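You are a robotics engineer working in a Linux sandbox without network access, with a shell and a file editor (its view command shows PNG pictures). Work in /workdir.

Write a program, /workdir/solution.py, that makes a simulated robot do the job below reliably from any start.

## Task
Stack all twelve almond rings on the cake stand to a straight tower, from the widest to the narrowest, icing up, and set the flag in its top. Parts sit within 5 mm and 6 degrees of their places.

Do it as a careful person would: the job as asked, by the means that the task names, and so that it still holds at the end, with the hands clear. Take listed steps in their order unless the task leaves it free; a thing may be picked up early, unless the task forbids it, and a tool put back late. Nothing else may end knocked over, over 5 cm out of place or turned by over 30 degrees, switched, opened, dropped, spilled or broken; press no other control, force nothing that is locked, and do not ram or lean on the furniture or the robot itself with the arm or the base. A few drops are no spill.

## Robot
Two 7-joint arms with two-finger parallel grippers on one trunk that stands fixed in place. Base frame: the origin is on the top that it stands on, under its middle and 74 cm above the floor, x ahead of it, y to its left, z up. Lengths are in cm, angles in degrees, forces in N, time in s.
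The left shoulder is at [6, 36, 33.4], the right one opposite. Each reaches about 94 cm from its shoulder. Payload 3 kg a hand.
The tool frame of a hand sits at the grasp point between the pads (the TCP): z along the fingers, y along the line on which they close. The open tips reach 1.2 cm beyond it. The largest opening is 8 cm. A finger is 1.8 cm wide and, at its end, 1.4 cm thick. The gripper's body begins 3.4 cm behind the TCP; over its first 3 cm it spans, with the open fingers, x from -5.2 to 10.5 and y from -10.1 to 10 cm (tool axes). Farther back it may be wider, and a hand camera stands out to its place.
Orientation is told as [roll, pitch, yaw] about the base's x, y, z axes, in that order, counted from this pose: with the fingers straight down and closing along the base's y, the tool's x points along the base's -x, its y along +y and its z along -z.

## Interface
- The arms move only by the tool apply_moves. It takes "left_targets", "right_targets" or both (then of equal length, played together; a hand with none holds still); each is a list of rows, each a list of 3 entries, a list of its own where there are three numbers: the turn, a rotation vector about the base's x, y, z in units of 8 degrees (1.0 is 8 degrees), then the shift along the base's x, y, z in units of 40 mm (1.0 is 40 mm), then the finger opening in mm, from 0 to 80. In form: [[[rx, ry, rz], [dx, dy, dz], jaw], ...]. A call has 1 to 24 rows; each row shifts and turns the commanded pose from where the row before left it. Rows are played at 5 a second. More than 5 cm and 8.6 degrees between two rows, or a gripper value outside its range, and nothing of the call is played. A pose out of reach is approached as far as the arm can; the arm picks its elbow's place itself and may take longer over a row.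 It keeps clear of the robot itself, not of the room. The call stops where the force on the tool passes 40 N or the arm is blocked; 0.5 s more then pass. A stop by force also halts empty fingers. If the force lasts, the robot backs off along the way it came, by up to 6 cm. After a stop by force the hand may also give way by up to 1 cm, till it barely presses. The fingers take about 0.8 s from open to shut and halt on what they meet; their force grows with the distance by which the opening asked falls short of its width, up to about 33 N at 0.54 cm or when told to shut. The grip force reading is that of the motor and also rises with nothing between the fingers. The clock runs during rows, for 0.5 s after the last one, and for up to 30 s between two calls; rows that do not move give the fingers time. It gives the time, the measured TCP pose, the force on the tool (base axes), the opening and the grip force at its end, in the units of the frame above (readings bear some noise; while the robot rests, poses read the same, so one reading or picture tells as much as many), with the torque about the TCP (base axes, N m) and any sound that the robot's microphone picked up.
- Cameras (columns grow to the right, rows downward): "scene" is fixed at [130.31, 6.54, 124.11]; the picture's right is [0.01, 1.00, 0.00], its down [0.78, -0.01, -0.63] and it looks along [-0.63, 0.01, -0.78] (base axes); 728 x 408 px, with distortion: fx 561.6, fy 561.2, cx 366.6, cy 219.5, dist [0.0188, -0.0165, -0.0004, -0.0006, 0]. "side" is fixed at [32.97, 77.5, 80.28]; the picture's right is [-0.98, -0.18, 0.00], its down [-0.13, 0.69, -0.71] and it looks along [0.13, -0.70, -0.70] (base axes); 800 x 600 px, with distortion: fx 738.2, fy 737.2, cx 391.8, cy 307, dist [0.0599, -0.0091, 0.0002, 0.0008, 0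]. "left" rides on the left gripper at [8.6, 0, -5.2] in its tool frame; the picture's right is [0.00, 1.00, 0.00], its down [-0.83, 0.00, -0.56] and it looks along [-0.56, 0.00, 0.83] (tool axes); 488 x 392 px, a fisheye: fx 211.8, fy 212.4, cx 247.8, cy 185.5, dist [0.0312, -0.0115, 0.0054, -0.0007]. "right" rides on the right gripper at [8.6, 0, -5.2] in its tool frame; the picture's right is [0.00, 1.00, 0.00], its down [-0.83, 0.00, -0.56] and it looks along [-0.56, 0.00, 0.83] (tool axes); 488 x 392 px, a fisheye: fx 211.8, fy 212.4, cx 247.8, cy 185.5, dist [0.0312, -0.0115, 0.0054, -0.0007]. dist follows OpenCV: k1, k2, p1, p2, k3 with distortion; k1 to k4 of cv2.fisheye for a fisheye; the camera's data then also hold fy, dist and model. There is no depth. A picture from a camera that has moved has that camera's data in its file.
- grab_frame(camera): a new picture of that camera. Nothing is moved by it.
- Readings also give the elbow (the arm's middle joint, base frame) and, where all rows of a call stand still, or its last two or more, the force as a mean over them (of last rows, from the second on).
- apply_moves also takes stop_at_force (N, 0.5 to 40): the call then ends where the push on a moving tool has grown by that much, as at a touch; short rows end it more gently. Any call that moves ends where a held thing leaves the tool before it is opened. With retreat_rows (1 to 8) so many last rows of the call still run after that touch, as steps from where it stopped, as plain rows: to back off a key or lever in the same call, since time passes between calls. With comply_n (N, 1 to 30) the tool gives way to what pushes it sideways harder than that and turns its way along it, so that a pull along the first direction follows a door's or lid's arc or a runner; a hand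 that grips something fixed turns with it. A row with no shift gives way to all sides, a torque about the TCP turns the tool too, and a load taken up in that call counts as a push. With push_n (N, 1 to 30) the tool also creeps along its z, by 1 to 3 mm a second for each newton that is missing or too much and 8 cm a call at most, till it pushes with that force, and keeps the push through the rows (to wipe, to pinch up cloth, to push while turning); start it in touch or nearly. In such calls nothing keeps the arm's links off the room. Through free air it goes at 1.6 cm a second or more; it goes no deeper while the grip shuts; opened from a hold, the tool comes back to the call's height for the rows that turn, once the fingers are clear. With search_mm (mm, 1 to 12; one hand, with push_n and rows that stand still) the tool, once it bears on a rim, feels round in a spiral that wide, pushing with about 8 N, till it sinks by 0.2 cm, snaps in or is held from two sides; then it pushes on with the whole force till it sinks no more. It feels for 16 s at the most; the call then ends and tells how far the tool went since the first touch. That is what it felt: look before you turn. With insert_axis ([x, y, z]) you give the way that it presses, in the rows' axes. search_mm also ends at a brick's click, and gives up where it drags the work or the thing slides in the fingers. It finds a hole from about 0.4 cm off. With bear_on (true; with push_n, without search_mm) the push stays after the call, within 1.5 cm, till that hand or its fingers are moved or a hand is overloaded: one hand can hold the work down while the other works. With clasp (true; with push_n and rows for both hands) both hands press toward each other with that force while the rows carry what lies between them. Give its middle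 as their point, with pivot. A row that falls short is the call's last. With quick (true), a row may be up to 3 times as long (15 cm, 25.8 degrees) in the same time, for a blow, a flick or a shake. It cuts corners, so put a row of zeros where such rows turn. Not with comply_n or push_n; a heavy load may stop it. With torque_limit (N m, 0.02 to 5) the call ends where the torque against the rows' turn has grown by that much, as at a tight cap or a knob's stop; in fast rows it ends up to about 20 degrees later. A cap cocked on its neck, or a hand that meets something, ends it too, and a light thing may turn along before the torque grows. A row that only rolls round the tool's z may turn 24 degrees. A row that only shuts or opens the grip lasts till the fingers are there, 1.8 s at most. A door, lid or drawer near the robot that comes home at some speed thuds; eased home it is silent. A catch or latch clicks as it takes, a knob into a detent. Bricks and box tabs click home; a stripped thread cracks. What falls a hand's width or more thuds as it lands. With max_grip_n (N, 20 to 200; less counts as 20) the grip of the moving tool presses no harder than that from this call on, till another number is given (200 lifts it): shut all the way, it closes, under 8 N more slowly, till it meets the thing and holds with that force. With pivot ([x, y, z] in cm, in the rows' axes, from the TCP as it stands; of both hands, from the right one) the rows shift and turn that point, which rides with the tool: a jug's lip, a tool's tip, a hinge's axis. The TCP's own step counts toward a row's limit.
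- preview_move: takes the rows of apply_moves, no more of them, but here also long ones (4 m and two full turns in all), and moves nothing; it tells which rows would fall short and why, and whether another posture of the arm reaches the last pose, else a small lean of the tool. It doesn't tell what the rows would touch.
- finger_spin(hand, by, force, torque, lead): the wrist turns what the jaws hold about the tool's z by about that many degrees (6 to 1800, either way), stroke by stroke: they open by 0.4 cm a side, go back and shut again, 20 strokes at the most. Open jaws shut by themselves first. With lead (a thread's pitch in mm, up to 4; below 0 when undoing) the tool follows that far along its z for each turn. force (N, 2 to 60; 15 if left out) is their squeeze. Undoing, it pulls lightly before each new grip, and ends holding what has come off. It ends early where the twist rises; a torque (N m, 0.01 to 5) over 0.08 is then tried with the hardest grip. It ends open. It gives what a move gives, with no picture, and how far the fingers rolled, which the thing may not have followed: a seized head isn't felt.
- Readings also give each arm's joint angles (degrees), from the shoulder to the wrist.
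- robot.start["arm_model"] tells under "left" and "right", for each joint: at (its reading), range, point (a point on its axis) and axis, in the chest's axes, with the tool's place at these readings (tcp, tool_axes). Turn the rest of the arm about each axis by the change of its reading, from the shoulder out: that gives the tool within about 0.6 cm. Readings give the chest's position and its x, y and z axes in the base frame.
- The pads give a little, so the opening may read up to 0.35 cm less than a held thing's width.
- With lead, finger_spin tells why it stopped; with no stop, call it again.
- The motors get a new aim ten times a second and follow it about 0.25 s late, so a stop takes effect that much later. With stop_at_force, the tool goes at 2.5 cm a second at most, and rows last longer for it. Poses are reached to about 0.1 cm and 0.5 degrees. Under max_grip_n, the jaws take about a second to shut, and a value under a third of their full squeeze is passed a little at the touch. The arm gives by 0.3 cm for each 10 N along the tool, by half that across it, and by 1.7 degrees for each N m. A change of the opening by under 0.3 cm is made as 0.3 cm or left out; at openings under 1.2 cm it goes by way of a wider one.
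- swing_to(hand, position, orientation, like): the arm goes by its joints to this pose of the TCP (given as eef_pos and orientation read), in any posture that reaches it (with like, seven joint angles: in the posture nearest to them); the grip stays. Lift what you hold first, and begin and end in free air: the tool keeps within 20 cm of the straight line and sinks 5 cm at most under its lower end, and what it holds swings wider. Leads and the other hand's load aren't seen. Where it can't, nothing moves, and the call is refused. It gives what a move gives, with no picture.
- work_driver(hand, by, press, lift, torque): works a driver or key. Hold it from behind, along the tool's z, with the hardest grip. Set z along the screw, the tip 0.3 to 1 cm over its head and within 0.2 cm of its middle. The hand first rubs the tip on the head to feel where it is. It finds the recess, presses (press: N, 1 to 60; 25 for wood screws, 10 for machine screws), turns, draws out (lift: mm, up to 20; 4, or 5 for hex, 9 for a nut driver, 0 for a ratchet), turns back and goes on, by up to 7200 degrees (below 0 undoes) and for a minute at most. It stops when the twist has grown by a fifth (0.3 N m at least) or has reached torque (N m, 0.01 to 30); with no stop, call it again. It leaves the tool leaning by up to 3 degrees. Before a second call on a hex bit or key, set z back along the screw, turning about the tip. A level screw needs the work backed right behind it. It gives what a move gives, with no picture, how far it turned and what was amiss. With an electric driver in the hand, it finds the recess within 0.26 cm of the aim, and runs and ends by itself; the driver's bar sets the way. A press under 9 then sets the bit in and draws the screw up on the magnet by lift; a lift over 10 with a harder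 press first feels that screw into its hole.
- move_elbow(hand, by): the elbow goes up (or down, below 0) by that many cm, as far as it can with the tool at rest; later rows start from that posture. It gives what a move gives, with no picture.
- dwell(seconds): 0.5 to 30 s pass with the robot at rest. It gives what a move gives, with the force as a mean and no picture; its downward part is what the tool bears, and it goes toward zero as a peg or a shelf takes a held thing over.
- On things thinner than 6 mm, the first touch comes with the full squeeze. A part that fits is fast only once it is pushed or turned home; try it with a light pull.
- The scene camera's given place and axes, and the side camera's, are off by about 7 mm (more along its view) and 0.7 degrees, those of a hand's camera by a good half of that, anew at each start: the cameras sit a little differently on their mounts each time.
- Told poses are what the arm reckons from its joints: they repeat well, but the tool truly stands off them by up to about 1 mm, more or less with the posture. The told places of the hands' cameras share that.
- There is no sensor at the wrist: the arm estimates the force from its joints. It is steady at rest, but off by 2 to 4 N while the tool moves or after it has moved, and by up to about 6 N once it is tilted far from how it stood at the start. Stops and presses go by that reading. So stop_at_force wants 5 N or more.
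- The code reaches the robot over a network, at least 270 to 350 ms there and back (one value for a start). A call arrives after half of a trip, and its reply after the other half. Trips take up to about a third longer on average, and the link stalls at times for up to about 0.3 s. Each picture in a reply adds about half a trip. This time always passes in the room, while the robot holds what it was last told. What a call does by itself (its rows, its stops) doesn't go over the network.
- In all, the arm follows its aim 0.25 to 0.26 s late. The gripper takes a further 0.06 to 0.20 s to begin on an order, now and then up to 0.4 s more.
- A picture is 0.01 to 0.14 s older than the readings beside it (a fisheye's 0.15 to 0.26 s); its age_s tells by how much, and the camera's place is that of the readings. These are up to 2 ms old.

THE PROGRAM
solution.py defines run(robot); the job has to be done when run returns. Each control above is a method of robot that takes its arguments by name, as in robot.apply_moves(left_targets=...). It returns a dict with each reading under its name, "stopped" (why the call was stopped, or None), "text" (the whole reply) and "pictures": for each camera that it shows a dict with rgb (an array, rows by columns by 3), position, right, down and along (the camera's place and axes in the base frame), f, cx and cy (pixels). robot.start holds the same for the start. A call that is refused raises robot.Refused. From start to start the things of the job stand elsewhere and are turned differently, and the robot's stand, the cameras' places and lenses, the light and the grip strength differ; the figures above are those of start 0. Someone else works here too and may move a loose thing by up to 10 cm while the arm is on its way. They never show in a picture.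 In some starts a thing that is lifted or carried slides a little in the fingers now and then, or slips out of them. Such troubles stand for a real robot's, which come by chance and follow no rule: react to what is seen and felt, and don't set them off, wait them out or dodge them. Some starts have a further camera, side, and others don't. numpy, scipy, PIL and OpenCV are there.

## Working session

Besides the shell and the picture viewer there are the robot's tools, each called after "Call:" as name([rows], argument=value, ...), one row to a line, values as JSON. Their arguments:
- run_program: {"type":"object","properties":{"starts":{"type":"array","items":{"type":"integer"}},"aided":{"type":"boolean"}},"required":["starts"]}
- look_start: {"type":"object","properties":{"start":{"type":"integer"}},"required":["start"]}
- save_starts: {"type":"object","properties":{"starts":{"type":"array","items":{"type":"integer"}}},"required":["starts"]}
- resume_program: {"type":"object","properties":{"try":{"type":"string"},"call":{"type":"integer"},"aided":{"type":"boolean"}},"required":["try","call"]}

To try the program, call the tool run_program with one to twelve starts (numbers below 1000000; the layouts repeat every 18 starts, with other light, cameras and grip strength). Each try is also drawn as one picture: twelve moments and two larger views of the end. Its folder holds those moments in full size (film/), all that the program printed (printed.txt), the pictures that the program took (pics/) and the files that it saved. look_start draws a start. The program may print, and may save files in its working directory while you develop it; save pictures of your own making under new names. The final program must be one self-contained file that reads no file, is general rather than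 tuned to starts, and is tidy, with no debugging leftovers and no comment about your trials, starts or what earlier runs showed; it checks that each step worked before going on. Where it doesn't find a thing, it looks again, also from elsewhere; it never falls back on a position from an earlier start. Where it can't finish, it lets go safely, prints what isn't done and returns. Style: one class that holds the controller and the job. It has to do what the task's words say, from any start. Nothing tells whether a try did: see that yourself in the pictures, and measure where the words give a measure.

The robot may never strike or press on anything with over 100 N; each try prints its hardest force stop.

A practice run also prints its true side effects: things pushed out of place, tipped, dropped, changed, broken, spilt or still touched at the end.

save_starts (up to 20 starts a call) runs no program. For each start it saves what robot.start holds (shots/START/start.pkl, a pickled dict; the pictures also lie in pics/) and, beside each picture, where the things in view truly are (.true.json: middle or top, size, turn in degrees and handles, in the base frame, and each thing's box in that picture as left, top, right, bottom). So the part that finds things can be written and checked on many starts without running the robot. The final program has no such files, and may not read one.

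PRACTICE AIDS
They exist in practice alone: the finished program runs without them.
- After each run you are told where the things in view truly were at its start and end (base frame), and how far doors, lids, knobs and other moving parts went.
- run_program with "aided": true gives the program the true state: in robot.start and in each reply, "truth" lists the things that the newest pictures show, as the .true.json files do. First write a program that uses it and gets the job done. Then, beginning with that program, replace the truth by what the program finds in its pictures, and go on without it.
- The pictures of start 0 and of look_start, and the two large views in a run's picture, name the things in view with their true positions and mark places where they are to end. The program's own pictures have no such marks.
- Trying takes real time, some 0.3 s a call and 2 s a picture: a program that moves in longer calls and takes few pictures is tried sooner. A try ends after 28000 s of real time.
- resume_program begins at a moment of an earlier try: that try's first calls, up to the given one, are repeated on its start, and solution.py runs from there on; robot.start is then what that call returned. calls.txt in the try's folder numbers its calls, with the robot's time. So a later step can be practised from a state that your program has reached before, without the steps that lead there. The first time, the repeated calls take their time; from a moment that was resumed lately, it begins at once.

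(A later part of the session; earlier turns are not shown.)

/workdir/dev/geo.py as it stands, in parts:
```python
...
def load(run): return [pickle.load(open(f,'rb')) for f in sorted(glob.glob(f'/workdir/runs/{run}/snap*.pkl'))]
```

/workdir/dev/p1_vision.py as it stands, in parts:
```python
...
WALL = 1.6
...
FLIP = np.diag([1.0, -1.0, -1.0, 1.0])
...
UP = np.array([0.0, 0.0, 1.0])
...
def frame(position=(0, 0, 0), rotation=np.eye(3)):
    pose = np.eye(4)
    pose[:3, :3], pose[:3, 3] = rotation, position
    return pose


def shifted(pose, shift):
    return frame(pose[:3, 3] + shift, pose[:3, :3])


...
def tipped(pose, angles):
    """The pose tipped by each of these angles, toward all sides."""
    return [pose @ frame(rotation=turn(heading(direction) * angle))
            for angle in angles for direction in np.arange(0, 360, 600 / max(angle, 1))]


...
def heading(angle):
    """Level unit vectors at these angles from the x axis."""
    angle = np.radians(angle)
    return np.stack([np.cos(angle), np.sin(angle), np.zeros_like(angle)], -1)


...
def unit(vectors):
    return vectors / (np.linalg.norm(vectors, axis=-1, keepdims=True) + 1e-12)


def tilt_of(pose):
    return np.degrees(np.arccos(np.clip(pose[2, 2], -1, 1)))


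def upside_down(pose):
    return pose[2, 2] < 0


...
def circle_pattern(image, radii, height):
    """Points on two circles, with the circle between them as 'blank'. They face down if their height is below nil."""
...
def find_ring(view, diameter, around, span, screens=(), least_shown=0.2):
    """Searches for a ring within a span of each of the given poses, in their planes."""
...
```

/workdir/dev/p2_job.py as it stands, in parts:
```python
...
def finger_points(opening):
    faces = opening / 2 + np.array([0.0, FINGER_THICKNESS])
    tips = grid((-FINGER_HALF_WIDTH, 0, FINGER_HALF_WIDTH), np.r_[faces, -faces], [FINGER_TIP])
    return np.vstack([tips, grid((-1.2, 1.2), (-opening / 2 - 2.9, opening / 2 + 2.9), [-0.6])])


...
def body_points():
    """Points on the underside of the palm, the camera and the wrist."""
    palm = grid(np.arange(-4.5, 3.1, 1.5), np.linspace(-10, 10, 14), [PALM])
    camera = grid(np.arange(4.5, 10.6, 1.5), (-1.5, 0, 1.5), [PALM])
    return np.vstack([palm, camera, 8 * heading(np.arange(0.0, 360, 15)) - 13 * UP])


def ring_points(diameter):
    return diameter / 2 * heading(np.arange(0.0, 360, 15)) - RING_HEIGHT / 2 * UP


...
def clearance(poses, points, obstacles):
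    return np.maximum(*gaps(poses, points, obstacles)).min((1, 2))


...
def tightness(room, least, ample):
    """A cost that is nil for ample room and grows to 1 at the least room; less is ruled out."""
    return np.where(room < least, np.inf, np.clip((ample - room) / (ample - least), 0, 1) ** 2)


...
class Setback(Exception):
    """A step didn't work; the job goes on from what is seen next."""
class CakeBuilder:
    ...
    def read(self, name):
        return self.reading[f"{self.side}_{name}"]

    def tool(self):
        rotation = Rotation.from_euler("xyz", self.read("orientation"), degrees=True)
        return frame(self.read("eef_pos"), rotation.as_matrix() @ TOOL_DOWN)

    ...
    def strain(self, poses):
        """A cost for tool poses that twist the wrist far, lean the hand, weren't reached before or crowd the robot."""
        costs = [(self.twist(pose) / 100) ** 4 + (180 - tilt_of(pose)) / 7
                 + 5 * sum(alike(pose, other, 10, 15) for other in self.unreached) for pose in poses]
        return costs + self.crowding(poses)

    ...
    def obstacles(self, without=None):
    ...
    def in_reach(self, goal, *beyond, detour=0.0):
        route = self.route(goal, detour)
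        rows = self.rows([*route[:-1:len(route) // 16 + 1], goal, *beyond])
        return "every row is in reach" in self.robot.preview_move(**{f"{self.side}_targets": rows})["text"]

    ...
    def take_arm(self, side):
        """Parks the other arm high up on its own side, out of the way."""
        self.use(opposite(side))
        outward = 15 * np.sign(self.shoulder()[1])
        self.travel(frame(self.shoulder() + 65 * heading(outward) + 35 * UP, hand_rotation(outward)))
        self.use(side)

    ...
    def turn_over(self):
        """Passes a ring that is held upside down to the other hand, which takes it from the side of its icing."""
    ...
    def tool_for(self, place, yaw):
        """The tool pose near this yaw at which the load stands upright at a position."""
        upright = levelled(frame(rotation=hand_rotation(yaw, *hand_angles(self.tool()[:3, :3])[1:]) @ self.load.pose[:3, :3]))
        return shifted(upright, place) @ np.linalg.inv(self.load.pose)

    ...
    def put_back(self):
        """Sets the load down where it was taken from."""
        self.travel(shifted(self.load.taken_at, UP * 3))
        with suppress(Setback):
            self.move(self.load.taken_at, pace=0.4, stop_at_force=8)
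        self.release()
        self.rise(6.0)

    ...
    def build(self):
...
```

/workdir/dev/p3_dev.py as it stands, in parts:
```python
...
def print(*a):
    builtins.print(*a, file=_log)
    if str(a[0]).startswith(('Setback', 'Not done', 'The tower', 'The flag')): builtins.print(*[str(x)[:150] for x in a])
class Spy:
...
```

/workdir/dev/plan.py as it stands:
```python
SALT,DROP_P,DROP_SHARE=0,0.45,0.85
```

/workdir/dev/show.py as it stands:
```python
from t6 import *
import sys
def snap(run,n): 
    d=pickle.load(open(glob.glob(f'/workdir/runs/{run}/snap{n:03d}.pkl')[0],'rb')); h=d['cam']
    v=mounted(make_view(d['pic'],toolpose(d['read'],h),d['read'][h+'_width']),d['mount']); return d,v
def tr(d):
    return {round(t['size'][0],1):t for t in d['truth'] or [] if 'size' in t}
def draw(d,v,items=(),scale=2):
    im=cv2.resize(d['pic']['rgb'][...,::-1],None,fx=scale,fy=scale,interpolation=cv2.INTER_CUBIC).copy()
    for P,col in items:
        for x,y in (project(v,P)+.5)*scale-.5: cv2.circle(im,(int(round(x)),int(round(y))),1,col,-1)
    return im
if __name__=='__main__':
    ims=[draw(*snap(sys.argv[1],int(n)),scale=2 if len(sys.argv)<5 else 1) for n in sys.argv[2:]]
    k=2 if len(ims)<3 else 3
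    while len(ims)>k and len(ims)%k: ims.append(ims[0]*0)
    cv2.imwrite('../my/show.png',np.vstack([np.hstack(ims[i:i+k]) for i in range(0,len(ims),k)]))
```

```bash
cd /workdir; cut -c1-210 runs/073_start68/log.txt | sed -n 151,230p; cd dev; python3 show.py 073_start68 7 26 27 28 29 30
```

```text
      snap 28 ['turn_over', 'take_held_ring']
    take_held_ring find_ring 0.94 (array([55.55, -0.06, 35.94]), np.float64(89.5))
      mv#113 t691 15 [55.62, -0.83, 35.97] [90.3, -44.8, -0.4] w 6.66 0.0 F [-1.4, 0.6, 4.0] q [-4, 9, 23, 126, 102, 74, -92] pv 0
      mv#114 t693 4 [55.59, -0.78, 35.94] [90.3, -44.8, -0.3] w 5.17 7.2 F [-0.8, 0.7, 4.4] q [-4, 9, 23, 126, 102, 74, -92] pv 0
      mv#115 t695 4 [55.27, 0.96, 35.98] [104.9, -43.8, 160.9] w 5.95 0.0 F [-0.1, 1.4, 1.3] q [-120, -23, 132, 123, 113, 107, -180] pv 0
      mv#116 t698 10 [57.07, 12.67, 33.72] [105.0, -43.8, 160.8] w 5.95 0.0 F [0.7, 0.3, 1.1] q [-130, -29, 127, 122, 106, 121, -182] pv 0
      mv#117 t704 24 [68.89, 46.02, 34.86] [10.6, -10.2, -9.7] w 5.95 0.0 F [0.1, -0.4, 0.8] q [-136, -14, 125, 109, 6, 50, -21] pv 0
      mv#118 t706 6 [68.76, 52.74, 35.06] [-0.2, 0.3, 14.7] w 5.95 0.1 F [0.6, 0.0, 0.8] q [-148, -28, 122, 91, 25, 74, -15] pv 0
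      snap 29 ['carry_to', 'see_held_ring']
    see_held_ring follow_ring 0.92 (array([55.48, -0.17, 35.88]), np.float64(89.0))
      TRUE 5.2 [55.5, 0.0, 35.9] -> [37.1, 6.9, 19.7] tilt 1 yaw -123.0
      mv#122 t713 23 [37.11, 6.96, 20.49] [0.5, -0.7, 90.2] w 5.17 7.0 F [1.3, -0.7, 0.0] q [33, 8, 21, 130, -3, 42, -34] pv 2
      snap 30 ['carry_to', 'see_held_ring']
    see_held_ring follow_ring 0.98 (array([37.09,  6.86, 19.82]), np.float64(0.9))
    follow_top_ring follow_ring 0.93 (array([37.21,  6.73, 17.23]), np.float64(0.6))
The 6.0 cm ring is 0.28 cm and 0.6 degrees off its place.
      TRUE 5.2 [37.1, 6.9, 19.7] -> [37.0, 6.9, 18.8] tilt 1 yaw -123.0
      mv#124 t715 3 [37.04, 6.93, 19.55] [-0.6, -0.7, 90.2] w 5.17 7.4 F [0.2, -0.2, 0.8] q [33, 8, 21, 131, -5, 40, -33] pv 0
      TRUE 5.2 [37.0, 6.9, 18.8] -> [37.1, 6.9, 18.3] tilt 0 yaw -123.0
      mv#125 t716 3 [37.09, 6.96, 19.16] [-0.5, -0.7, 90.2] w 5.17 7.5 F [-0.7, -0.7, 4.9] q [33, 9, 21, 131, -5, 40, -33] pv 0
      mv#126 t718 4 [37.08, 6.95, 19.04] [-0.5, -0.7, 90.2] w 5.96 0.0 F [-0.6, 0.8, 2.3] q [33, 9, 21, 131, -5, 40, -33] pv 0
      mv#127 t720 4 [37.04, 6.99, 22.99] [-0.5, -0.7, 90.2] w 5.96 0.0 F [0.0, -0.5, -2.4] q [33, 4, 21, 130, -2, 45, -34] pv 0
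      snap 31 ['next_step', 'place_ring']
    place_ring refit_ring 0.99 (array([37.06,  6.96, 18.42]), np.float64(0.2))
The 5.2 cm ring is 0.13 cm and 0.2 degrees off its place.
      mv#129 t726 24 [69.01, -41.28, 33.63] [0.1, -0.2, 0.1] w 5.96 0.0 F [-0.7, -0.7, 1.4] q [2, 14, -8, 99, 2, 66, -6] pv 0
      mv#130 t728 6 [68.75, -52.89, 34.92] [0.1, -0.2, -15.2] w 5.96 0.1 F [0.0, 1.7, 0.4] q [-4, 18, -13, 93, 4, 70, -2] pv 0
      mv#132 t733 19 [52.1, 16.84, 15.34] [0.2, -0.1, -66.5] w 5.95 0.0 F [1.1, -0.7, 0.8] q [-118, -11, 141, 137, 12, 34, -53] pv 1
      snap 32 ['measure_flag', 'look_at']
      mv#135 t738 17 [55.37, 15.81, 15.39] [0.0, 0.0, -146.8] w 5.95 0.0 F [0.5, 1.1, -0.2] q [-118, -17, 141, 130, 18, 38, -137] pv 1
      snap 33 ['measure_flag', 'look_at']
The flag is 25.15 cm and 0.6 degrees off its place.
== flag [[0.43, -0.9, 0.0, 53.05], [0.9, 0.43, -0.0, 14.34], [0.0, 0.0, 1.0, 1.69]]
      mv#138 t743 9 [53.13, 14.37, 10.85] [0.1, -0.1, -115.5] w 2.74 0.1 F [0.9, -0.6, 0.3] q [-114, -23, 140, 133, 28, 32, -110] pv 1
      snap 34 ['pick_flag', 'see_marzipan']
      mv#140 t747 12 [53.23, 14.55, 6.33] [0.1, -0.1, -115.5] w 2.74 0.0 F [-0.9, 0.5, 0.4] q [-118, -29, 146, 131, 35, 28, -116] pv 0
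      mv#141 t750 4 [53.23, 14.55, 6.32] [0.1, -0.1, -115.5] w 0.91 0.0 F [-0.8, 0.5, 0.2] q [-118, -29, 146, 131, 35, 28, -116] pv 0
      mv#142 t751 2 [53.23, 14.56, 6.32] [0.1, -0.1, -115.5] w 2.56 0.1 F [-1.1, 0.6, 0.3] q [-118, -29, 146, 131, 35, 28, -116] pv 0
      mv#143 t754 4 [53.22, 14.56, 6.3] [0.1, -0.1, -115.5] w 1.05 0.0 F [-1.0, 0.5, 0.4] q [-118, -29, 146, 131, 35, 28, -116] pv 0
      mv#144 t755 2 [53.2, 14.58, 6.4] [0.1, -0.1, -115.5] w 0.53 0.1 F [-0.9, 0.3, 0.2] q [-118, -29, 146, 131, 35, 28, -116] pv 0
      mv#145 t757 4 [53.2, 14.58, 6.38] [0.1, -0.1, -115.5] w 0.34 0.1 F [-1.0, 0.2, 0.1] q [-118, -29, 146, 131, 35, 28, -116] pv 0
      mv#146 t759 2 [53.2, 14.58, 6.38] [0.1, -0.1, -115.5] w 2.63 0.0 F [-1.0, 0.2, -0.1] q [-118, -29, 146, 131, 35, 28, -116] pv 0
      mv#147 t766 4 [53.2, 14.58, 6.37] [0.1, -0.1, -115.5] w 0.27 0.6 F [-0.8, 0.3, 0.3] q [-118, -29, 146, 131, 35, 28, -116] pv 0
      mv#148 t767 2 [53.2, 14.58, 6.37] [0.1, -0.1, -115.5] w 0.92 0.1 F [-1.0, 0.1, 0.1] q [-118, -29, 146, 131, 35, 28, -116] pv 0
      mv#149 t769 4 [53.2, 14.58, 6.37] [0.1, -0.1, -115.5] w 0.27 0.2 F [-0.9, 0.0, 0.5] q [-118, -29, 146, 131, 35, 28, -116] pv 0
      mv#150 t770 2 [53.2, 14.58, 6.36] [0.1, -0.1, -115.5] w 2.56 0.1 F [-0.9, 0.1, 0.0] q [-118, -29, 146, 131, 35, 28, -116] pv 0
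      mv#151 t773 4 [53.2, 14.58, 6.36] [0.1, -0.1, -115.5] w 0.31 0.1 F [-0.9, 0.1, 0.1] q [-118, -29, 146, 131, 35, 28, -116] pv 0
      mv#152 t774 2 [53.19, 14.58, 6.35] [0.1, -0.1, -115.5] w 0.62 0.0 F [-1.0, -0.1, 0.3] q [-118, -29, 146, 131, 35, 28, -116] pv 0
      mv#153 t776 4 [53.19, 14.57, 6.35] [0.1, -0.1, -115.5] w 0.48 0.1 F [-1.0, 0.3, 0.3] q [-118, -29, 146, 131, 35, 28, -116] pv 0
      mv#154 t778 2 [53.19, 14.57, 6.34] [0.1, -0.1, -115.5] w 2.58 0.0 F [-1.0, 0.2, 0.4] q [-118, -29, 146, 131, 35, 28, -116] pv 0
      mv#155 t780 4 [53.19, 14.57, 6.33] [0.1, -0.1, -115.5] w 0.29 0.1 F [-0.9, -0.1, 0.4] q [-118, -29, 146, 131, 35, 28, -116] pv 0
      mv#156 t781 2 [53.19, 14.57, 6.33] [0.1, -0.1, -115.5] w 0.99 0.1 F [-0.9, 0.0, 0.3] q [-118, -29, 146, 131, 35, 28, -116] pv 0
      mv#157 t783 4 [53.18, 14.57, 6.32] [0.1, -0.1, -115.5] w 0.27 1.1 F [-0.9, 0.1, 0.2] q [-118, -29, 146, 131, 35, 28, -116] pv 0
      mv#158 t785 2 [53.18, 14.57, 6.32] [0.0, -0.1, -115.5] w 2.56 0.0 F [-0.8, 0.0, 0.1] q [-118, -29, 146, 131, 35, 28, -116] pv 0
      mv#159 t788 4 [53.18, 14.58, 6.36] [0.0, -0.1, -115.5] w 0.31 0.0 F [-1.1, 1.0, 0.7] q [-118, -29, 146, 131, 35, 28, -116] pv 0
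      mv#160 t789 2 [53.18, 14.58, 6.35] [0.0, -0.1, -115.5] w 0.63 0.1 F [-1.1, 1.3, 0.7] q [-118, -29, 146, 131, 35, 28, -116] pv 0
      mv#161 t791 4 [53.18, 14.58, 6.34] [0.0, -0.1, -115.5] w 0.28 0.1 F [-1.1, 1.4, 0.6] q [-118, -29, 146, 131, 35, 28, -116] pv 0
      mv#162 t793 2 [53.18, 14.58, 6.34] [0.0, -0.1, -115.5] w 2.58 0.1 F [-1.2, 1.2, 0.5] q [-118, -29, 146, 131, 35, 28, -116] pv 0
      mv#163 t795 4 [53.18, 14.58, 6.33] [0.0, -0.1, -115.5] w 0.31 0.0 F [-1.0, 1.0, 0.5] q [-118, -29, 146, 131, 35, 28, -116] pv 0
      mv#164 t796 2 [53.18, 14.59, 6.32] [0.0, -0.1, -115.5] w 0.81 0.1 F [-0.9, 1.1, 0.7] q [-118, -29, 146, 131, 35, 28, -116] pv 0
      mv#165 t798 4 [53.17, 14.59, 6.32] [0.0, -0.1, -115.5] w 0.41 0.0 F [-1.1, 1.4, 0.7] q [-118, -29, 146, 131, 35, 28, -116] pv 0
      mv#166 t800 2 [53.17, 14.59, 6.31] [0.0, -0.1, -115.5] w 2.6 0.0 F [-0.9, 1.3, 0.5] q [-118, -29, 146, 131, 35, 28, -116] pv 0
      mv#167 t802 4 [53.25, 14.49, 6.38] [0.0, -0.1, -115.5] w 0.27 0.6 F [-0.4, 1.3, 2.2] q [-118, -29, 146, 131, 35, 29, -116] pv 0
      mv#168 t803 2 [53.2, 14.56, 6.37] [0.0, -0.1, -115.5] w 0.52 0.1 F [-0.9, 0.6, 0.4] q [-118, -29, 146, 131, 35, 28, -116] pv 0
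      mv#169 t806 4 [53.2, 14.57, 6.36] [0.0, -0.1, -115.5] w 0.27 0.8 F [-1.0, 0.3, 0.0] q [-118, -29, 146, 131, 35, 28, -116] pv 0
      mv#170 t807 2 [53.2, 14.57, 6.35] [0.0, -0.1, -115.5] w 2.56 0.1 F [-0.9, 0.5, 0.4] q [-118, -29, 146, 131, 35, 28, -116] pv 0
```

View /workdir/my/show.png

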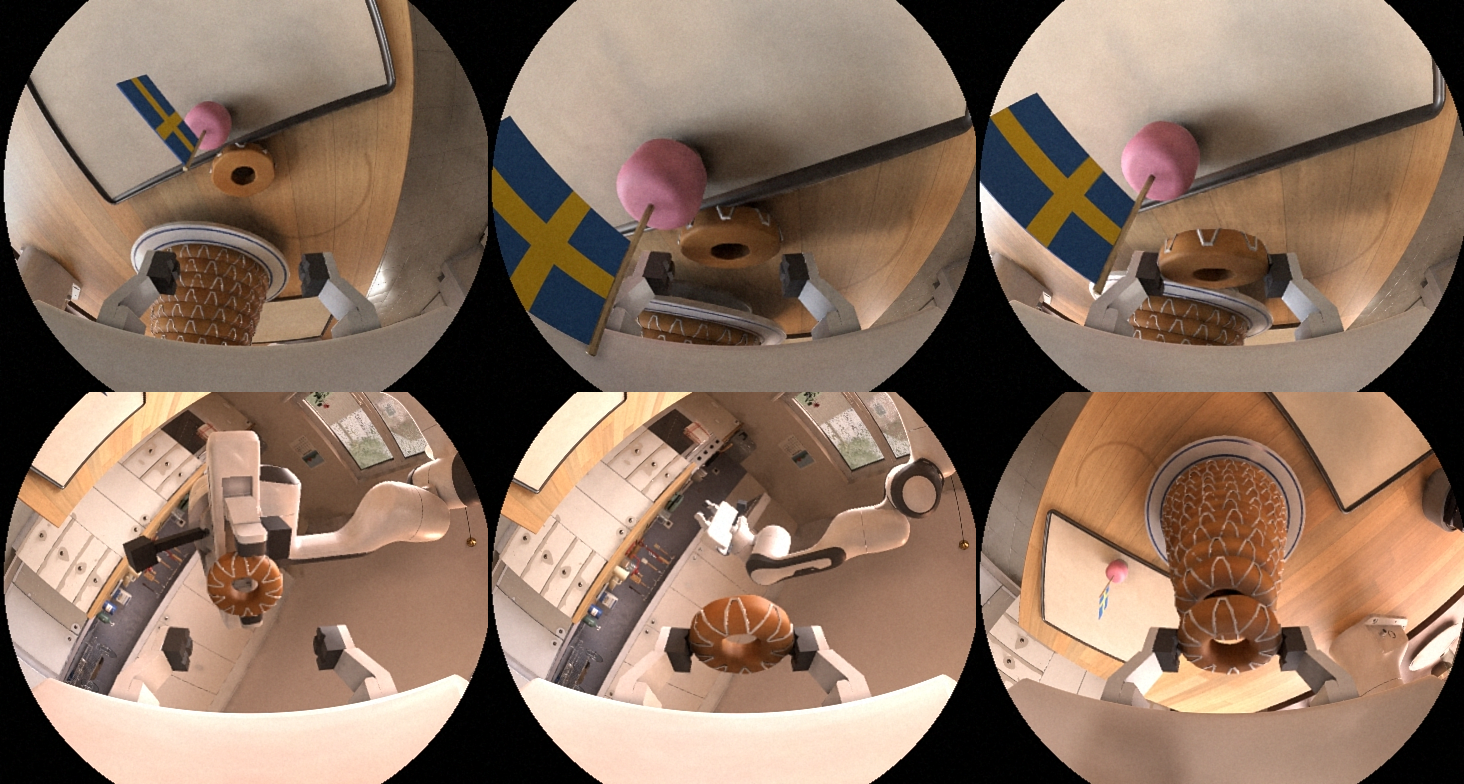

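```bash
cd /workdir/dev; cat > flip.py <<'E'
class FlipBuilder(DevBuilder):
    flipped = (); blind = False
    def see_held_ring(self):
        if not self.blind: super().see_held_ring()
    def place_ring(self):
        global find_ring
        D = self.load.name
        rng = np.random.default_rng(int(abs(self.robot.start['left_eef_pos'][0] * 100)) + int(D * 10) + SALT)
        if D in self.flipped or rng.random() > FLIP_P or upside_down(self.tool() @ self.load.pose): return super().place_ring()
        self.flipped += (D,); self.see_held_ring(); print('FLIP', D); builtins.print('FLIP', D)
        origin = (self.load.taken_at @ self.load.pose)[:3, 3]
        self.load.pose = self.load.pose @ FLIP; real = find_ring
        self.blind, find_ring = True, lambda view, D, around, span: (1.0, around[0])
        try: self.turn_over()
        finally: self.blind, find_ring = False, real
        for k in range(300):
            place = self.stand[:3, 3] * (1, 1, 0) + heading(rng.uniform(0, 360)) * (9.5 + D / 2 + rng.uniform(0.5, 7)) + UP * 0.7
            if place[0] > 52 or clearance(frame(place)[None], ring_points(D + 1) + UP * 0.5, self.obstacles())[0] < 0.3: continue
            if any(np.linalg.norm((p[:3, 3] - place)[:2]) < (D + d) / 2 + 2 for d, (_, p) in self.loose.items()): continue
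            poses = np.array([self.tool_for(place, yaw) for yaw in range(0, 360, 15)])
            costs = self.strain(poses) + tightness(clearance(poses, body_points(), self.obstacles()), 1, 3) + tightness(clearance(poses, finger_points(self.opening + 1), self.obstacles()), 0.1, 0.2)
            i = costs.argmin()
            if costs[i] < 5 and self.in_reach(shifted(poses[i], UP * 3), poses[i]): break
        self.load.taken_at = poses[i]; self.put_back(); print('FLIPPED', D, place.round(1))
        self.last_seen[D] = self.stand[:3, 3]
        self.take_arm(self.main_side)
        raise Setback('flipped for practice')
def run(robot):
    spy = Spy(robot); spy.job = FlipBuilder(spy)
    try: spy.job.build()
    except SystemError: builtins.print('HARNESS LIMIT')
CALL_LIMIT, TIME_LIMIT = 2500, 2400
E
echo "SALT,FLIP_P=0,0.5" > plan.py; cat p1_vision.py p2_job.py p3_dev.py plan.py flip.py > ../solution.py
```

```text
(no output)
```

Call:
run_program(starts=[70,71], aided=true)

```text
start 70: the program ran to its end; ended at 1601 s after 907 calls; force stops 0; side effects: none; picture: runs/074_start70/film.png
truly, at the start (base frame, cm): china cake stand middle [39.6, 8.4, 1.7], turned 44.0 degrees; almond ring middle [8.9, -16.5, 1.1], turned 52.0 degrees; almond ring middle [61.9, 34.9, 1.1], turned 88.0 degrees; almond ring middle [28.7, -13.5, 1.1], turned 126.0 degrees; almond ring middle [64.7, 15.4, 1.1], turned 162.0 degrees; almond ring middle [74.5, 26.5, 1.1], turned -161.0 degrees; almond ring middle [17.2, -3.2, 1.1], turned -123.0 degrees; almond ring middle [51.4, 25.1, 1.1], turned -87.0 degrees; almond ring middle [19.9, -27.5, 1.1], turned -49.0 degrees; almond ring middle [8.9, -16.5, 1.1], turned -12.0 degrees; almond ring middle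 [61.9, 34.9, 1.1], turned 24.0 degrees; almond ring middle [28.7, -13.5, 1.1], turned 62.0 degrees; almond ring middle [64.7, 15.4, 1.1], turned 98.0 degrees; marzipan top with flag middle [55.6, 16.7, 4.2], turned 61.0 degrees; almond ring tray middle [62.7, 25.0, 0.7], turned 51.0 degrees
truly, at the end (base frame, cm): china cake stand middle [39.6, 8.4, 1.7], turned 44.0 degrees; almond ring middle [39.6, 8.4, 4.1], turned 94.0 degrees; almond ring middle [39.6, 8.4, 5.4], turned 51.0 degrees; almond ring middle [39.7, 8.3, 6.7], turned 150.0 degrees; almond ring middle [39.4, 8.3, 8.0], turned 128.0 degrees; almond ring middle [39.5, 8.3, 9.3], turned 133.0 degrees; almond ring middle [39.5, 8.3, 10.5], turned -105.0 degrees; almond ring middle [39.4, 8.4, 11.8], turned -118.0 degrees; almond ring middle [39.6, 8.3, 13.1], turned -15.0 degrees; almond ring middle [39.6, 8.3, 14.4], turned 43.0 degrees; almond ring middle [39.4, 8.4, 15.7], turned -91.0 degrees; almond ring middle [39.6, 8.3, 17.0], turned 88.0 degrees; almond ring middle [39.4, 8.4, 18.3], turned 80.0 degrees; marzipan top with flag middle [40.7, 9.5, 21.8], turned 45.0 degrees; almond ring sheet middle [18.2, -15.3, 0.4], turned 52.0 degrees; almond ring tray middle [62.7, 25.0, 0.7], turned 51.0 degrees
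truly, parts that move: pink cake box left front ear turns from 90 (shut) to 0 (open) degrees: -0 at the start, -0 to -0 on the way, -0 at the end; pink cake box front wall turns from 90 (shut) to 0 (open) degrees: 0 at the start, 0 to 0 on the way, 0 at the end; pink cake box right front ear turns from 90 (shut) to 0 (open) degrees: -0 at the start, -0 to -0 on the way, -0 at the end
FLIP 11.6
Setback: flipped for practice.
FLIP 10.8
Setback: flipped for practice.
FLIP 10.0
Setback: flipped for practice.
FLIP 9.2
Setback: flipped for practice.
Setback: no clear pose is in reach.
FLIP 7.6
Setback: the fingers didn't get a light hold of the 7.6 cm ring.
Setback: the 7.6 cm ring isn't in the fingers.
FLIP 6.8
Setback: flipped for practice.
Setback: the move was cut short (stopped in row 5 (left hand): the force on the tool changed by as much as was asked; the commanded pose now lies on t
Setback: the move was cut short (stopped in row 5 (left hand): the force on the tool changed by as much as was asked; the commanded pose now lies on t
FLIP 5.2
Setback: flipped for practice.
The flag is 24.21 cm and 0.9 degrees off its place.
The flag is 0.13 cm and 0.8 degrees off its place.
The tower stands and the flag is set.

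start 71: the program ran to its end; ended at 130 s after 93 calls; force stops 0; side effects: ringcake ring0 is still touched; picture: runs/074_start71/film.png
truly, at the start (base frame, cm): china cake stand middle [37.1, 6.7, 1.7], turned 45.0 degrees; almond ring middle [10.2, -16.3, 1.1], turned 45.0 degrees; almond ring middle [60.5, 35.7, 1.1], turned 74.0 degrees; almond ring middle [30.1, -16.0, 1.1], turned 119.0 degrees; almond ring middle [58.5, 16.1, 1.1], turned 148.0 degrees; almond ring middle [70.6, 24.5, 1.1], turned -175.0 degrees; almond ring middle [20.2, -4.2, 1.1], turned -130.0 degrees; almond ring middle [48.0, 28.7, 1.1], turned -101.0 degrees; almond ring middle [20.7, -28.6, 1.1], turned 62.0 degrees; almond ring middle [10.2, -16.3, 1.1], turned -19.0 degrees; almond ring middle [60.5, 35.7, 1.1], turned 10.0 degrees; almond ring middle [30.1, -16.0, 1.1], turned 55.0 degrees; almond ring middle [58.5, 16.1, 1.1], turned 84.0 degrees; marzipan top with flag middle [50.0, 19.6, 4.2], turned 47.0 degrees; almond ring tray middle [58.8, 25.9, 0.7], turned 37.0 degrees
truly, at the end (base frame, cm): china cake stand middle [37.1, 6.7, 1.7], turned 45.0 degrees; almond ring middle [10.1, -16.2, 25.4], turned 46.0 degrees; almond ring middle [60.5, 35.7, 1.1], turned 74.0 degrees; almond ring middle [30.1, -16.0, 1.1], turned 119.0 degrees; almond ring middle [58.5, 16.1, 1.1], turned 148.0 degrees; almond ring middle [70.6, 24.5, 1.1], turned -175.0 degrees; almond ring middle [20.2, -4.2, 1.1], turned -130.0 degrees; almond ring middle [48.0, 28.7, 1.1], turned -101.0 degrees; almond ring middle [20.7, -28.6, 1.1], turned 62.0 degrees; almond ring middle [10.6, -16.3, 1.1], turned -19.0 degrees; almond ring middle [60.5, 35.7, 1.1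], turned 10.0 degrees; almond ring middle [30.1, -16.0, 1.1], turned 55.0 degrees; almond ring middle [58.5, 16.1, 1.1], turned 84.0 degrees; marzipan top with flag middle [50.0, 19.6, 4.2], turned 47.0 degrees; almond ring sheet middle [19.7, -16.2, 0.4], turned 45.0 degrees
FLIP 14.0
Setback: no clear pose is in reach.
Setback: the 14.0 cm ring isn't in the fingers.
Setback: the 14.0 cm ring isn't in the fingers.
Setback: the 14.0 cm ring isn't in the fingers.
Setback: the 14.0 cm ring isn't in the fingers.
Setback: the 14.0 cm ring isn't in the fingers.
Setback: the 14.0 cm ring isn't in the fingers.
Setback: the 14.0 cm ring isn't in the fingers.
Not done: 12 rings aren't stacked, and the flag isn't set.
```

```bash
cd /workdir; sed -n '/FLIP 14.0/,$p' runs/074_start71/log.txt | cut -c1-260 | head -30; echo ======; grep -n -E "FLIP|Setback|!!|approach_ring refit|take_held|turn_over" runs/074_start70/log.txt | cut -c1-150 | sed 's/np.float64//' | head -90
```

```text
FLIP 14.0
      TRUE 14.0 [10.1, -16.2, 4.0] -> [10.1, -16.2, 25.2] tilt 0 yaw 46.0
      mv#54 t94 8 [4.0, -16.18, 26.04] [-0.1, -0.1, -90.2] w 1.58 12.2 F [-0.7, 1.4, -0.3] q [20, 2, 73, 129, -2, 50, 4] pv 0
      pv left hand would fall short: row 2, 3, 4, 5, 6 (row 2: the arm would meet the other arm; short by 4.9 cm and 10.0 degrees; another posture of the arm reaches the last pose)
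      pv left hand would fall short: row 2, 3, 4, 5 (row 2: the arm would meet the other arm; short by 5.0 cm and 10.0 degrees; another posture of the arm reaches the last pose)
      pv left hand would fall short: row 2, 3, 4 (row 2: the arm would meet the other arm; short by 5.0 cm and 10.0 degrees; another posture of the arm reaches the last pose)
Setback: no clear pose is in reach.
   !! 104.0 None | heard None | clock: 104.0
      mv#79 t104 3 [4.02, -16.19, 26.23] [-0.1, -0.1, -90.2] w 1.58 12.1 F [-0.8, -0.1, -0.1] q [20, 2, 73, 129, -2, 50, 3] pv 24
      snap 17 ['see_held_ring', 'see_held_ring']
    see_held_ring follow_ring 0.43 (array([ 10.17, -16.13,  25.03]), np.float64(179.4))
Setback: the 14.0 cm ring isn't in the fingers.
   !! 107.4 None | heard None | clock: 107.4
      mv#81 t107 3 [4.01, -16.19, 26.22] [-0.1, -0.1, -90.2] w 1.58 12.5 F [-0.8, -0.1, 0.0] q [20, 2, 73, 129, -2, 50, 3] pv 0
      snap 18 ['see_held_ring', 'see_held_ring']
    see_held_ring follow_ring 0.44 (array([ 10.03, -16.15,  24.62]), np.float64(174.4))
Setback: the 14.0 cm ring isn't in the fingers.
   !! 111.1 None | heard None | clock: 111.1
      mv#83 t111 3 [4.01, -16.19, 26.22] [-0.1, -0.1, -90.2] w 1.58 12.2 F [-0.7, -0.1, 0.0] q [20, 2, 73, 129, -2, 50, 3] pv 0
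      snap 19 ['see_held_ring', 'see_held_ring']
    see_held_ring follow_ring 0.44 (array([ 10.02, -16.16,  24.63]), np.float64(174.4))
Setback: the 14.0 cm ring isn't in the fingers.
   !! 114.3 None | heard None | clock: 114.3
      mv#85 t114 3 [4.01, -16.19, 26.22] [-0.1, -0.1, -90.2] w 1.58 12.1 F [-0.7, -0.1, 0.0] q [20, 2, 73, 129, -2, 50, 3] pv 0
      snap 20 ['see_held_ring', 'see_held_ring']
    see_held_ring follow_ring 0.44 (array([ 10.04, -16.13,  24.62]), np.float64(174.4))
Setback: the 14.0 cm ring isn't in the fingers.
   !! 118.1 None | heard None | clock: 118.1
      mv#87 t118 3 [4.01, -16.19, 26.22] [-0.1, -0.1, -90.2] w 1.58 12.2 F [-0.7, -0.2, 0.1] q [20, 2, 73, 129, -2, 50, 3] pv 0
      snap 21 ['see_held_ring', 'see_held_ring']
======
45:    approach_ring refit_ring 0.96 (array([  8.79, -16.49,   1.02]), (0.1))
75:    approach_ring refit_ring 0.95 (array([61.83, 34.86,  0.99]), (0.4))
108:    approach_ring refit_ring 0.95 (array([ 28.52, -13.53,   1.02]), (0.4))
142:    approach_ring refit_ring 0.96 (array([64.53, 15.41,  1.  ]), (0.3))
153:FLIP 11.6
160:      snap 30 ['turn_over', 'take_held_ring']
174:FLIPPED 11.6 [19.3 15.8  0.7]
177:Setback: flipped for practice.
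221:    approach_ring refit_ring 0.89 (array([19.13, 15.82,  0.62]), (179.9))
236:      snap 42 ['turn_over', 'take_held_ring']
237:    take_held_ring find_ring 0.94 (array([ 5.498e+01, -1.000e-02,  3.581e+01]), (93.5))
269:    approach_ring refit_ring 0.98 (array([74.34, 26.5 ,  1.01]), (0.4))
276:FLIP 10.8
283:      snap 49 ['turn_over', 'take_held_ring']
296:FLIPPED 10.8 [36.7 25.8  0.7]
299:Setback: flipped for practice.
336:    approach_ring refit_ring 0.88 (array([36.65, 25.9 ,  0.64]), (179.6))
349:      snap 57 ['turn_over', 'take_held_ring']
350:    take_held_ring find_ring 0.92 (array([55.27,  0.12, 36.13]), (90.3))
393:    approach_ring refit_ring 0.93 (array([17.11, -3.17,  1.1 ]), (0.2))
400:FLIP 10.0
408:      snap 65 ['turn_over', 'take_held_ring']
423:   !! 668.9 stopped in row 8 (right hand): the force on the tool changed by as much as was asked; the commanded pose now lies on the row's line, a
428:FLIPPED 10.0 [23.7  4.5  0.7]
431:Setback: flipped for practice.
450:    approach_ring refit_ring 0.82 (array([23.75,  4.52,  1.03]), (174.7))
463:      snap 71 ['turn_over', 'take_held_ring']
464:    take_held_ring find_ring 0.92 (array([55.  ,  0.12, 36.18]), (90.1))
495:    approach_ring refit_ring 0.98 (array([51.31, 25.09,  1.03]), (0.4))
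502:FLIP 9.2
509:      snap 78 ['turn_over', 'take_held_ring']
522:FLIPPED 9.2 [48.6 -7.7  0.7]
524:Setback: flipped for practice.
554:    approach_ring refit_ring 0.86 (array([48.41, -7.79,  0.62]), (179.9))
567:      snap 85 ['turn_over', 'take_held_ring']
568:    take_held_ring find_ring 0.91 (array([54.98,  0.23, 36.08]), (90.9))
597:Setback: no clear pose is in reach.
619:    approach_ring refit_ring 0.96 (array([ 19.82, -27.39,   1.09]), (0.2))
649:    approach_ring refit_ring 0.96 (array([  8.39, -16.62,   1.05]), (0.6))
656:FLIP 7.6
664:      snap 99 ['turn_over', 'take_held_ring']
675:Setback: the fingers didn't get a light hold of the 7.6 cm ring.
680:Setback: the 7.6 cm ring isn't in the fingers.
706:    approach_ring refit_ring 0.91 (array([  8.32, -16.63,   1.09]), (0.3))
734:    approach_ring refit_ring 0.99 (array([61.84, 34.34,  0.99]), (0.7))
741:FLIP 6.8
748:      snap 111 ['turn_over', 'take_held_ring']
759:   !! 1209.2 stopped in row 8 (right hand): the force on the tool changed by as much as was asked; the commanded pose now lies on the row's line, 
763:FLIPPED 6.8 [28.1 -4.7  0.7]
766:Setback: flipped for practice.
785:    approach_ring refit_ring 0.86 (array([27.91, -4.59,  1.35]), (173.7))
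786:   !! 1249.6 stopped in row 5 (left hand): the force on the tool changed by as much as was asked; the commanded pose now lies on the row's line, a
788:Setback: the move was cut short (stopped in row 5 (left hand): the force on the tool changed by as much as was asked; the commanded pose now lies 
807:    approach_ring refit_ring 0.85 (array([28.01, -4.65,  1.29]), (174.4))
808:   !! 1276.2 stopped in row 5 (left hand): the force on the tool changed by as much as was asked; the commanded pose now lies on the row's line, a
810:Setback: the move was cut short (stopped in row 5 (left hand): the force on the tool changed by as much as was asked; the commanded pose now lies 
830:    approach_ring refit_ring 0.87 (array([27.77, -4.84,  1.35]), (173.7))
843:      snap 125 ['turn_over', 'take_held_ring']
844:    take_held_ring find_ring 0.94 (array([55.17, -0.14, 35.92]), (87.7))
876:    approach_ring refit_ring 0.95 (array([ 28.31, -12.92,   1.01]), (0.8))
904:    approach_ring refit_ring 0.98 (array([64.11, 14.92,  1.06]), (0.2))
913:FLIP 5.2
920:      snap 137 ['turn_over', 'take_held_ring']
934:FLIPPED 5.2 [25.7  5.7  0.7]
937:Setback: flipped for practice.
956:    approach_ring refit_ring 0.9 (array([25.92,  5.7 ,  0.48]), (179.4))
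970:      snap 143 ['turn_over', 'take_held_ring']
971:    take_held_ring find_ring 0.92 (array([54.82,  0.3 , 35.86]), (90.5))
```

```bash
cd /workdir/dev; sed -n 590,612p ../runs/074_start70/log.txt | cut -c1-250; cat > t65.py <<'E'
from show import *
import p1_vision as P
data=[]
for run in ('074_start70','073_start68'):
  for f in sorted(glob.glob(f'/workdir/runs/{run}/snap*.pkl')):
    d=pickle.load(open(f,'rb')); T=[t for t in d['truth'] or [] if t.get('tilt',0)>150 and t['size'][0]<15]
    if not T or d['mount'] is None or d['tag'][-1]=='calibrate': continue
    d,v=snap(run,int(f[-7:-4])); t=T[0]; dist=np.linalg.norm(v.centre-t['centre'])
    if dist<24: data.append((run[:3]+f[-7:-4],v,d['tower'],round(t['size'][0],1),np.array(t['centre']),t['tilt'],dist))
for inner,outer,h in [(0,0,-.55),(0,0,-.3),(0.1,-0.1,-.55),(0.0,-0.1,-.55),(0.0,-0.1,-.4),(0.0,0.1,-.3)]:
    P.plain_pattern=lambda D:circle_pattern('edges',(D/2-WALL+inner,D/2+outer),h)
    E=[]
    for n,v,tw,D,c,tilt,dist in data:
        s,p=find_ring(v,D,tipped(frame(c)@FLIP,(0,10)),1.5,tw)
        e=p[:3,3]-c; ax=unit((c-v.centre)*(1,1,0))
        E.append((s,e@ax,e@np.cross(UP,ax),e[2],tilt_of(p)-tilt,dist))
        if (inner,outer,h)==(0,0,-.55): print(n,D,np.round(E[-1],2))
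    E=np.array(E); print(inner,outer,h,'near',E[E[:,5]<13].mean(0).round(2),E[E[:,5]<13].std(0).round(2)[1:5],'far',E[E[:,5]>=13].mean(0).round(2))
E
timeout 550 python3 t65.py
```

```text
The 9.2 cm ring is 0.06 cm and 0.4 degrees off its place.
      mv#458 t946 24 [69.32, -47.0, 34.34] [0.1, -0.2, -8.8] w 2.4 0.0 F [-0.1, -1.3, 0.7] q [112, -40, -104, 93, -39, 78, 22] pv 0
      mv#459 t948 4 [68.83, -52.83, 35.04] [0.0, -0.3, -14.9] w 2.4 0.2 F [-0.2, 0.0, 0.8] q [109, -40, -106, 91, -39, 79, 23] pv 0
== ring 8.4
      pv left hand would fall short: row 10, 11, 12, 13, 14, 15 (row 10: joint 1 at its end (1 is at the shoulder); short by 5.4 cm and 8.0 degrees; another posture of the arm reaches the last pose)
      pv left hand would fall short: row 10, 11, 12, 13, 14 (row 10: joint 1 at its end (1 is at the shoulder); short by 2.3 cm and 4.0 degrees; another posture of the arm reaches the last pose)
      pv left hand would fall short: row 10, 11, 12, 13, 14, 15 (row 10: joint 1 at its end (1 is at the shoulder); short by 6.2 cm and 8.0 degrees; another posture of the arm reaches the last pose)
Setback: no clear pose is in reach.
      mv#580 t986 3 [68.79, 52.85, 35.04] [-0.2, 0.0, 15.0] w 2.88 0.2 F [0.7, -0.1, -0.9] q [117, -29, -121, 92, -25, 74, 15] pv 120
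      mv#581 t987 5 [68.78, 52.86, 41.0] [-0.2, 0.0, 14.9] w 2.88 0.0 F [0.4, 0.9, -0.5] q [119, -27, -120, 84, -23, 82, 14] pv 0
      mv#583 t993 24 [40.03, 2.12, 22.47] [0.4, 20.2, -84.5] w 2.88 0.0 F [1.0, 0.0, 0.1] q [153, -28, -99, 124, -38, 76, -9] pv 1
      mv#584 t994 2 [40.09, 2.11, 21.66] [0.3, 20.2, -84.4] w 2.88 0.0 F [0.8, 0.5, 0.2] q [154, -29, -101, 124, -39, 75, -9] pv 0
      snap 89 ['check_tower', 'look_down_at']
    check_tower find_ring 0.52 (array([39.28,  8.13, 10.79]), np.float64(5.9))
    check_tower find_ring 0.99 (array([39.29,  8.38, 11.7 ]), np.float64(0.4))
    check_tower find_ring 0.53 (array([39.74,  8.19, 13.16]), np.float64(28.2))
The 9.2 cm ring is 0.23 cm and 0.4 degrees off its place.
== ring 8.4
      pv left hand would fall short: row 3, 4, 5, 6, 7, 8, 9, 10 (row 3: joint 1 at its end (1 is at the shoulder); short by 1.9 cm and 3.0 degrees; no clear posture reaches the last pose from here; it does with the tool turned by [-13.0, 6.0, 5.0] d
      pv left hand would fall short: row 4, 5, 6, 7, 8, 9 (row 4: joint 1 at its end (1 is at the shoulder); short by 3.9 cm and 9.0 degrees; another posture of the arm reaches the last pose)
      pv left hand would fall short: row 5, 6, 7, 8, 9, 10, 11, 12 (row 5: joint 1 at its end (1 is at the shoulder); short by 2.4 cm and 2.0 degrees; no clear posture reaches the last pose from here; it does with the tool turned by [-6.0, 13.0, 5.0]
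      mv#593 t1004 20 [17.92, -10.48, 22.19] [0.2, 20.0, 143.5] w 2.88 0.1 F [-0.7, -1.0, -0.2] q [161, -43, -81, 143, -76, 57, -87] pv 7
      snap 90 ['search', 'look_down_at']
074039 11.6 [ 0.92 -0.07  0.17 -0.12 -0.66 18.86]
074040 11.6 [ 0.9  -0.15  0.06 -0.09 -0.15 13.05]
074041 11.6 [ 0.84 -0.11  0.05 -0.06  0.62 12.01]
074056 10.8 [ 0.83  0.13 -0.21 -0.06 -0.56 11.68]
074068 10.0 [ 0.9  -0.07 -0.08 -0.06 -0.12 17.97]
074069 10.0 [ 8.200e-01 -1.100e-01 -1.000e-02 -2.000e-02  6.500e-01  1.227e+01]
074070 10.0 [ 0.86  0.06  0.09 -0.07  0.17 11.43]
074084 9.2 [ 0.8   0.08  0.06 -0.06 -0.85 11.26]
074114 6.8 [ 0.89  0.21  0.04 -0.11 -1.47 16.85]
074115 6.8 [ 0.86 -0.06 -0.16 -0.07 -0.49 11.51]
074118 6.8 [ 0.9   0.14 -0.17 -0.22 -1.44 17.02]
074119 6.8 [ 8.800e-01 -1.000e-02 -1.000e-01 -1.100e-01  3.000e-02  1.152e+01]
074122 6.8 [ 0.89  0.06 -0.1  -0.22 -1.57 17.22]
074123 6.8 [ 0.88 -0.1  -0.09 -0.06 -0.32 11.29]
074124 6.8 [ 0.82 -0.32 -0.12  0.19 -1.42 10.73]
074140 5.2 [ 0.91 -0.05  0.   -0.21 -2.88 17.79]
074141 5.2 [ 0.9   0.1   0.03 -0.21 -0.64 11.53]
074142 5.2 [ 0.84 -0.26 -0.08  0.13 -2.66 10.55]
073007 5.2 [ 0.93  0.55 -0.16 -0.67  2.22 17.23]
073012 5.2 [ 0.91  0.64 -0.13 -0.77  1.71 17.34]
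073019 5.2 [ 0.93  0.44 -0.24 -0.57  0.84 17.29]
073022 5.2 [ 0.93  0.36 -0.22 -0.46  0.21 17.26]
073025 5.2 [ 0.89  0.36 -0.22 -0.42  0.65 17.36]
073026 5.2 [ 0.93  0.46 -0.23 -0.33  0.13 11.04]
073027 5.2 [ 0.89  0.56 -0.24 -0.28  0.4  10.33]
0 0 -0.55 near [ 0.86  0.03 -0.08 -0.08 -0.38 11.32] [0.24 0.11 0.14 0.88] far [ 0.91  0.2  -0.09 -0.33 -0.22 17.1 ]
0 0 -0.3 near [ 0.85  0.06 -0.08  0.16 -0.38 11.32] [0.23 0.11 0.12 0.9 ] far [ 0.91  0.22 -0.08 -0.08 -0.25 17.1 ]
0.1 -0.1 -0.55 near [ 0.83 -0.1  -0.09  0.03 -0.63 11.32] [0.44 0.11 0.26 1.42] far [ 0.78  0.   -0.05 -0.   -0.95 17.1 ]
0.0 -0.1 -0.55 near [ 0.88 -0.07 -0.07  0.   -0.02 11.32] [0.09 0.09 0.06 0.41] far [ 0.88  0.06 -0.09 -0.06 -0.32 17.1 ]
0.0 -0.1 -0.4 near [ 0.88 -0.04 -0.08  0.14  0.1  11.32] [0.14 0.1  0.07 0.34] far [ 0.88  0.08 -0.08  0.09 -0.36 17.1 ]
0.0 0.1 -0.3 near [ 0.83  0.22 -0.08  0.03 -0.26 11.32] [0.28 0.11 0.17 0.99] far [ 0.89  0.37 -0.08 -0.36 -0.53 17.1 ]
```

```bash
cd /workdir/dev; cat > t66.py <<'E'
import glob,re,sys,pickle,numpy as np
out=[]
for pat in sys.argv[1:]:
  for f in sorted(glob.glob(f'/workdir/runs/{pat}/log.txt')):
    q=np.array([[int(a) for a in m.split(',')] for m in re.findall(r' q \[(.*?)\]',open(f).read())])
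    out.append('%s:%d..%d'%(f.split('/')[3][-2:],q[:,0].min(),q[:,0].max()))
print(' '.join(out))
for i in (0,5,12,17):
    d=pickle.load(open(f'/workdir/shots/{i}/start.pkl','rb')); print(d['left_joint angles'],d['right_joint angles'],d['arm_model']['left']['range'][:3])
E
python3 t66.py '060_*' '070_*' '072_*'
```

```text
31:-96..72 37:-26..81 38:-131..58 39:-8..81 40:-10..65 41:-78..69 42:-8..78 43:-17..72 44:-9..68 45:-23..73 46:-12..69 47:-9..78 48:-96..73 50:-73..88 54:-95..62 55:-96..68 56:-132..64 57:-133..69 58:-96..75 59:-9..58 60:-117..69 61:-114..72 62:-8..85 63:-95..68 50:-81..75 59:-109..59 64:-112..44 65:-137..59 66:-58..44 67:-102..85 68:-124..73 69:-76..60
[10.3, 9.3, 5.2, 105.9, -0.9, 64.9, 15.9] [5.0, 7.9, 4.6, 120.7, -0.8, 51.4, 10.0] [[-164.0, 164.0], [-99.0, 99.0], [-164.0, 164.0]]
[9.7, -0.1, 6.0, 117.2, 0.0, 62.9, 15.6] [6.0, 4.3, 4.8, 109.7, -0.4, 66.0, 10.9] [[-164.0, 164.0], [-99.0, 99.0], [-164.0, 164.0]]
[28.8, 28.9, 7.1, 89.1, -3.9, 62.1, 36.8] [-11.4, -11.2, 0.9, 141.8, 0.2, 49.4, -10.7] [[-164.0, 164.0], [-99.0, 99.0], [-164.0, 164.0]]
[5.2, 10.1, 6.7, 113.7, -1.4, 56.4, 12.6] [8.6, -1.2, 5.0, 118.6, 0.1, 62.6, 13.4] [[-164.0, 164.0], [-99.0, 99.0], [-164.0, 164.0]]
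```

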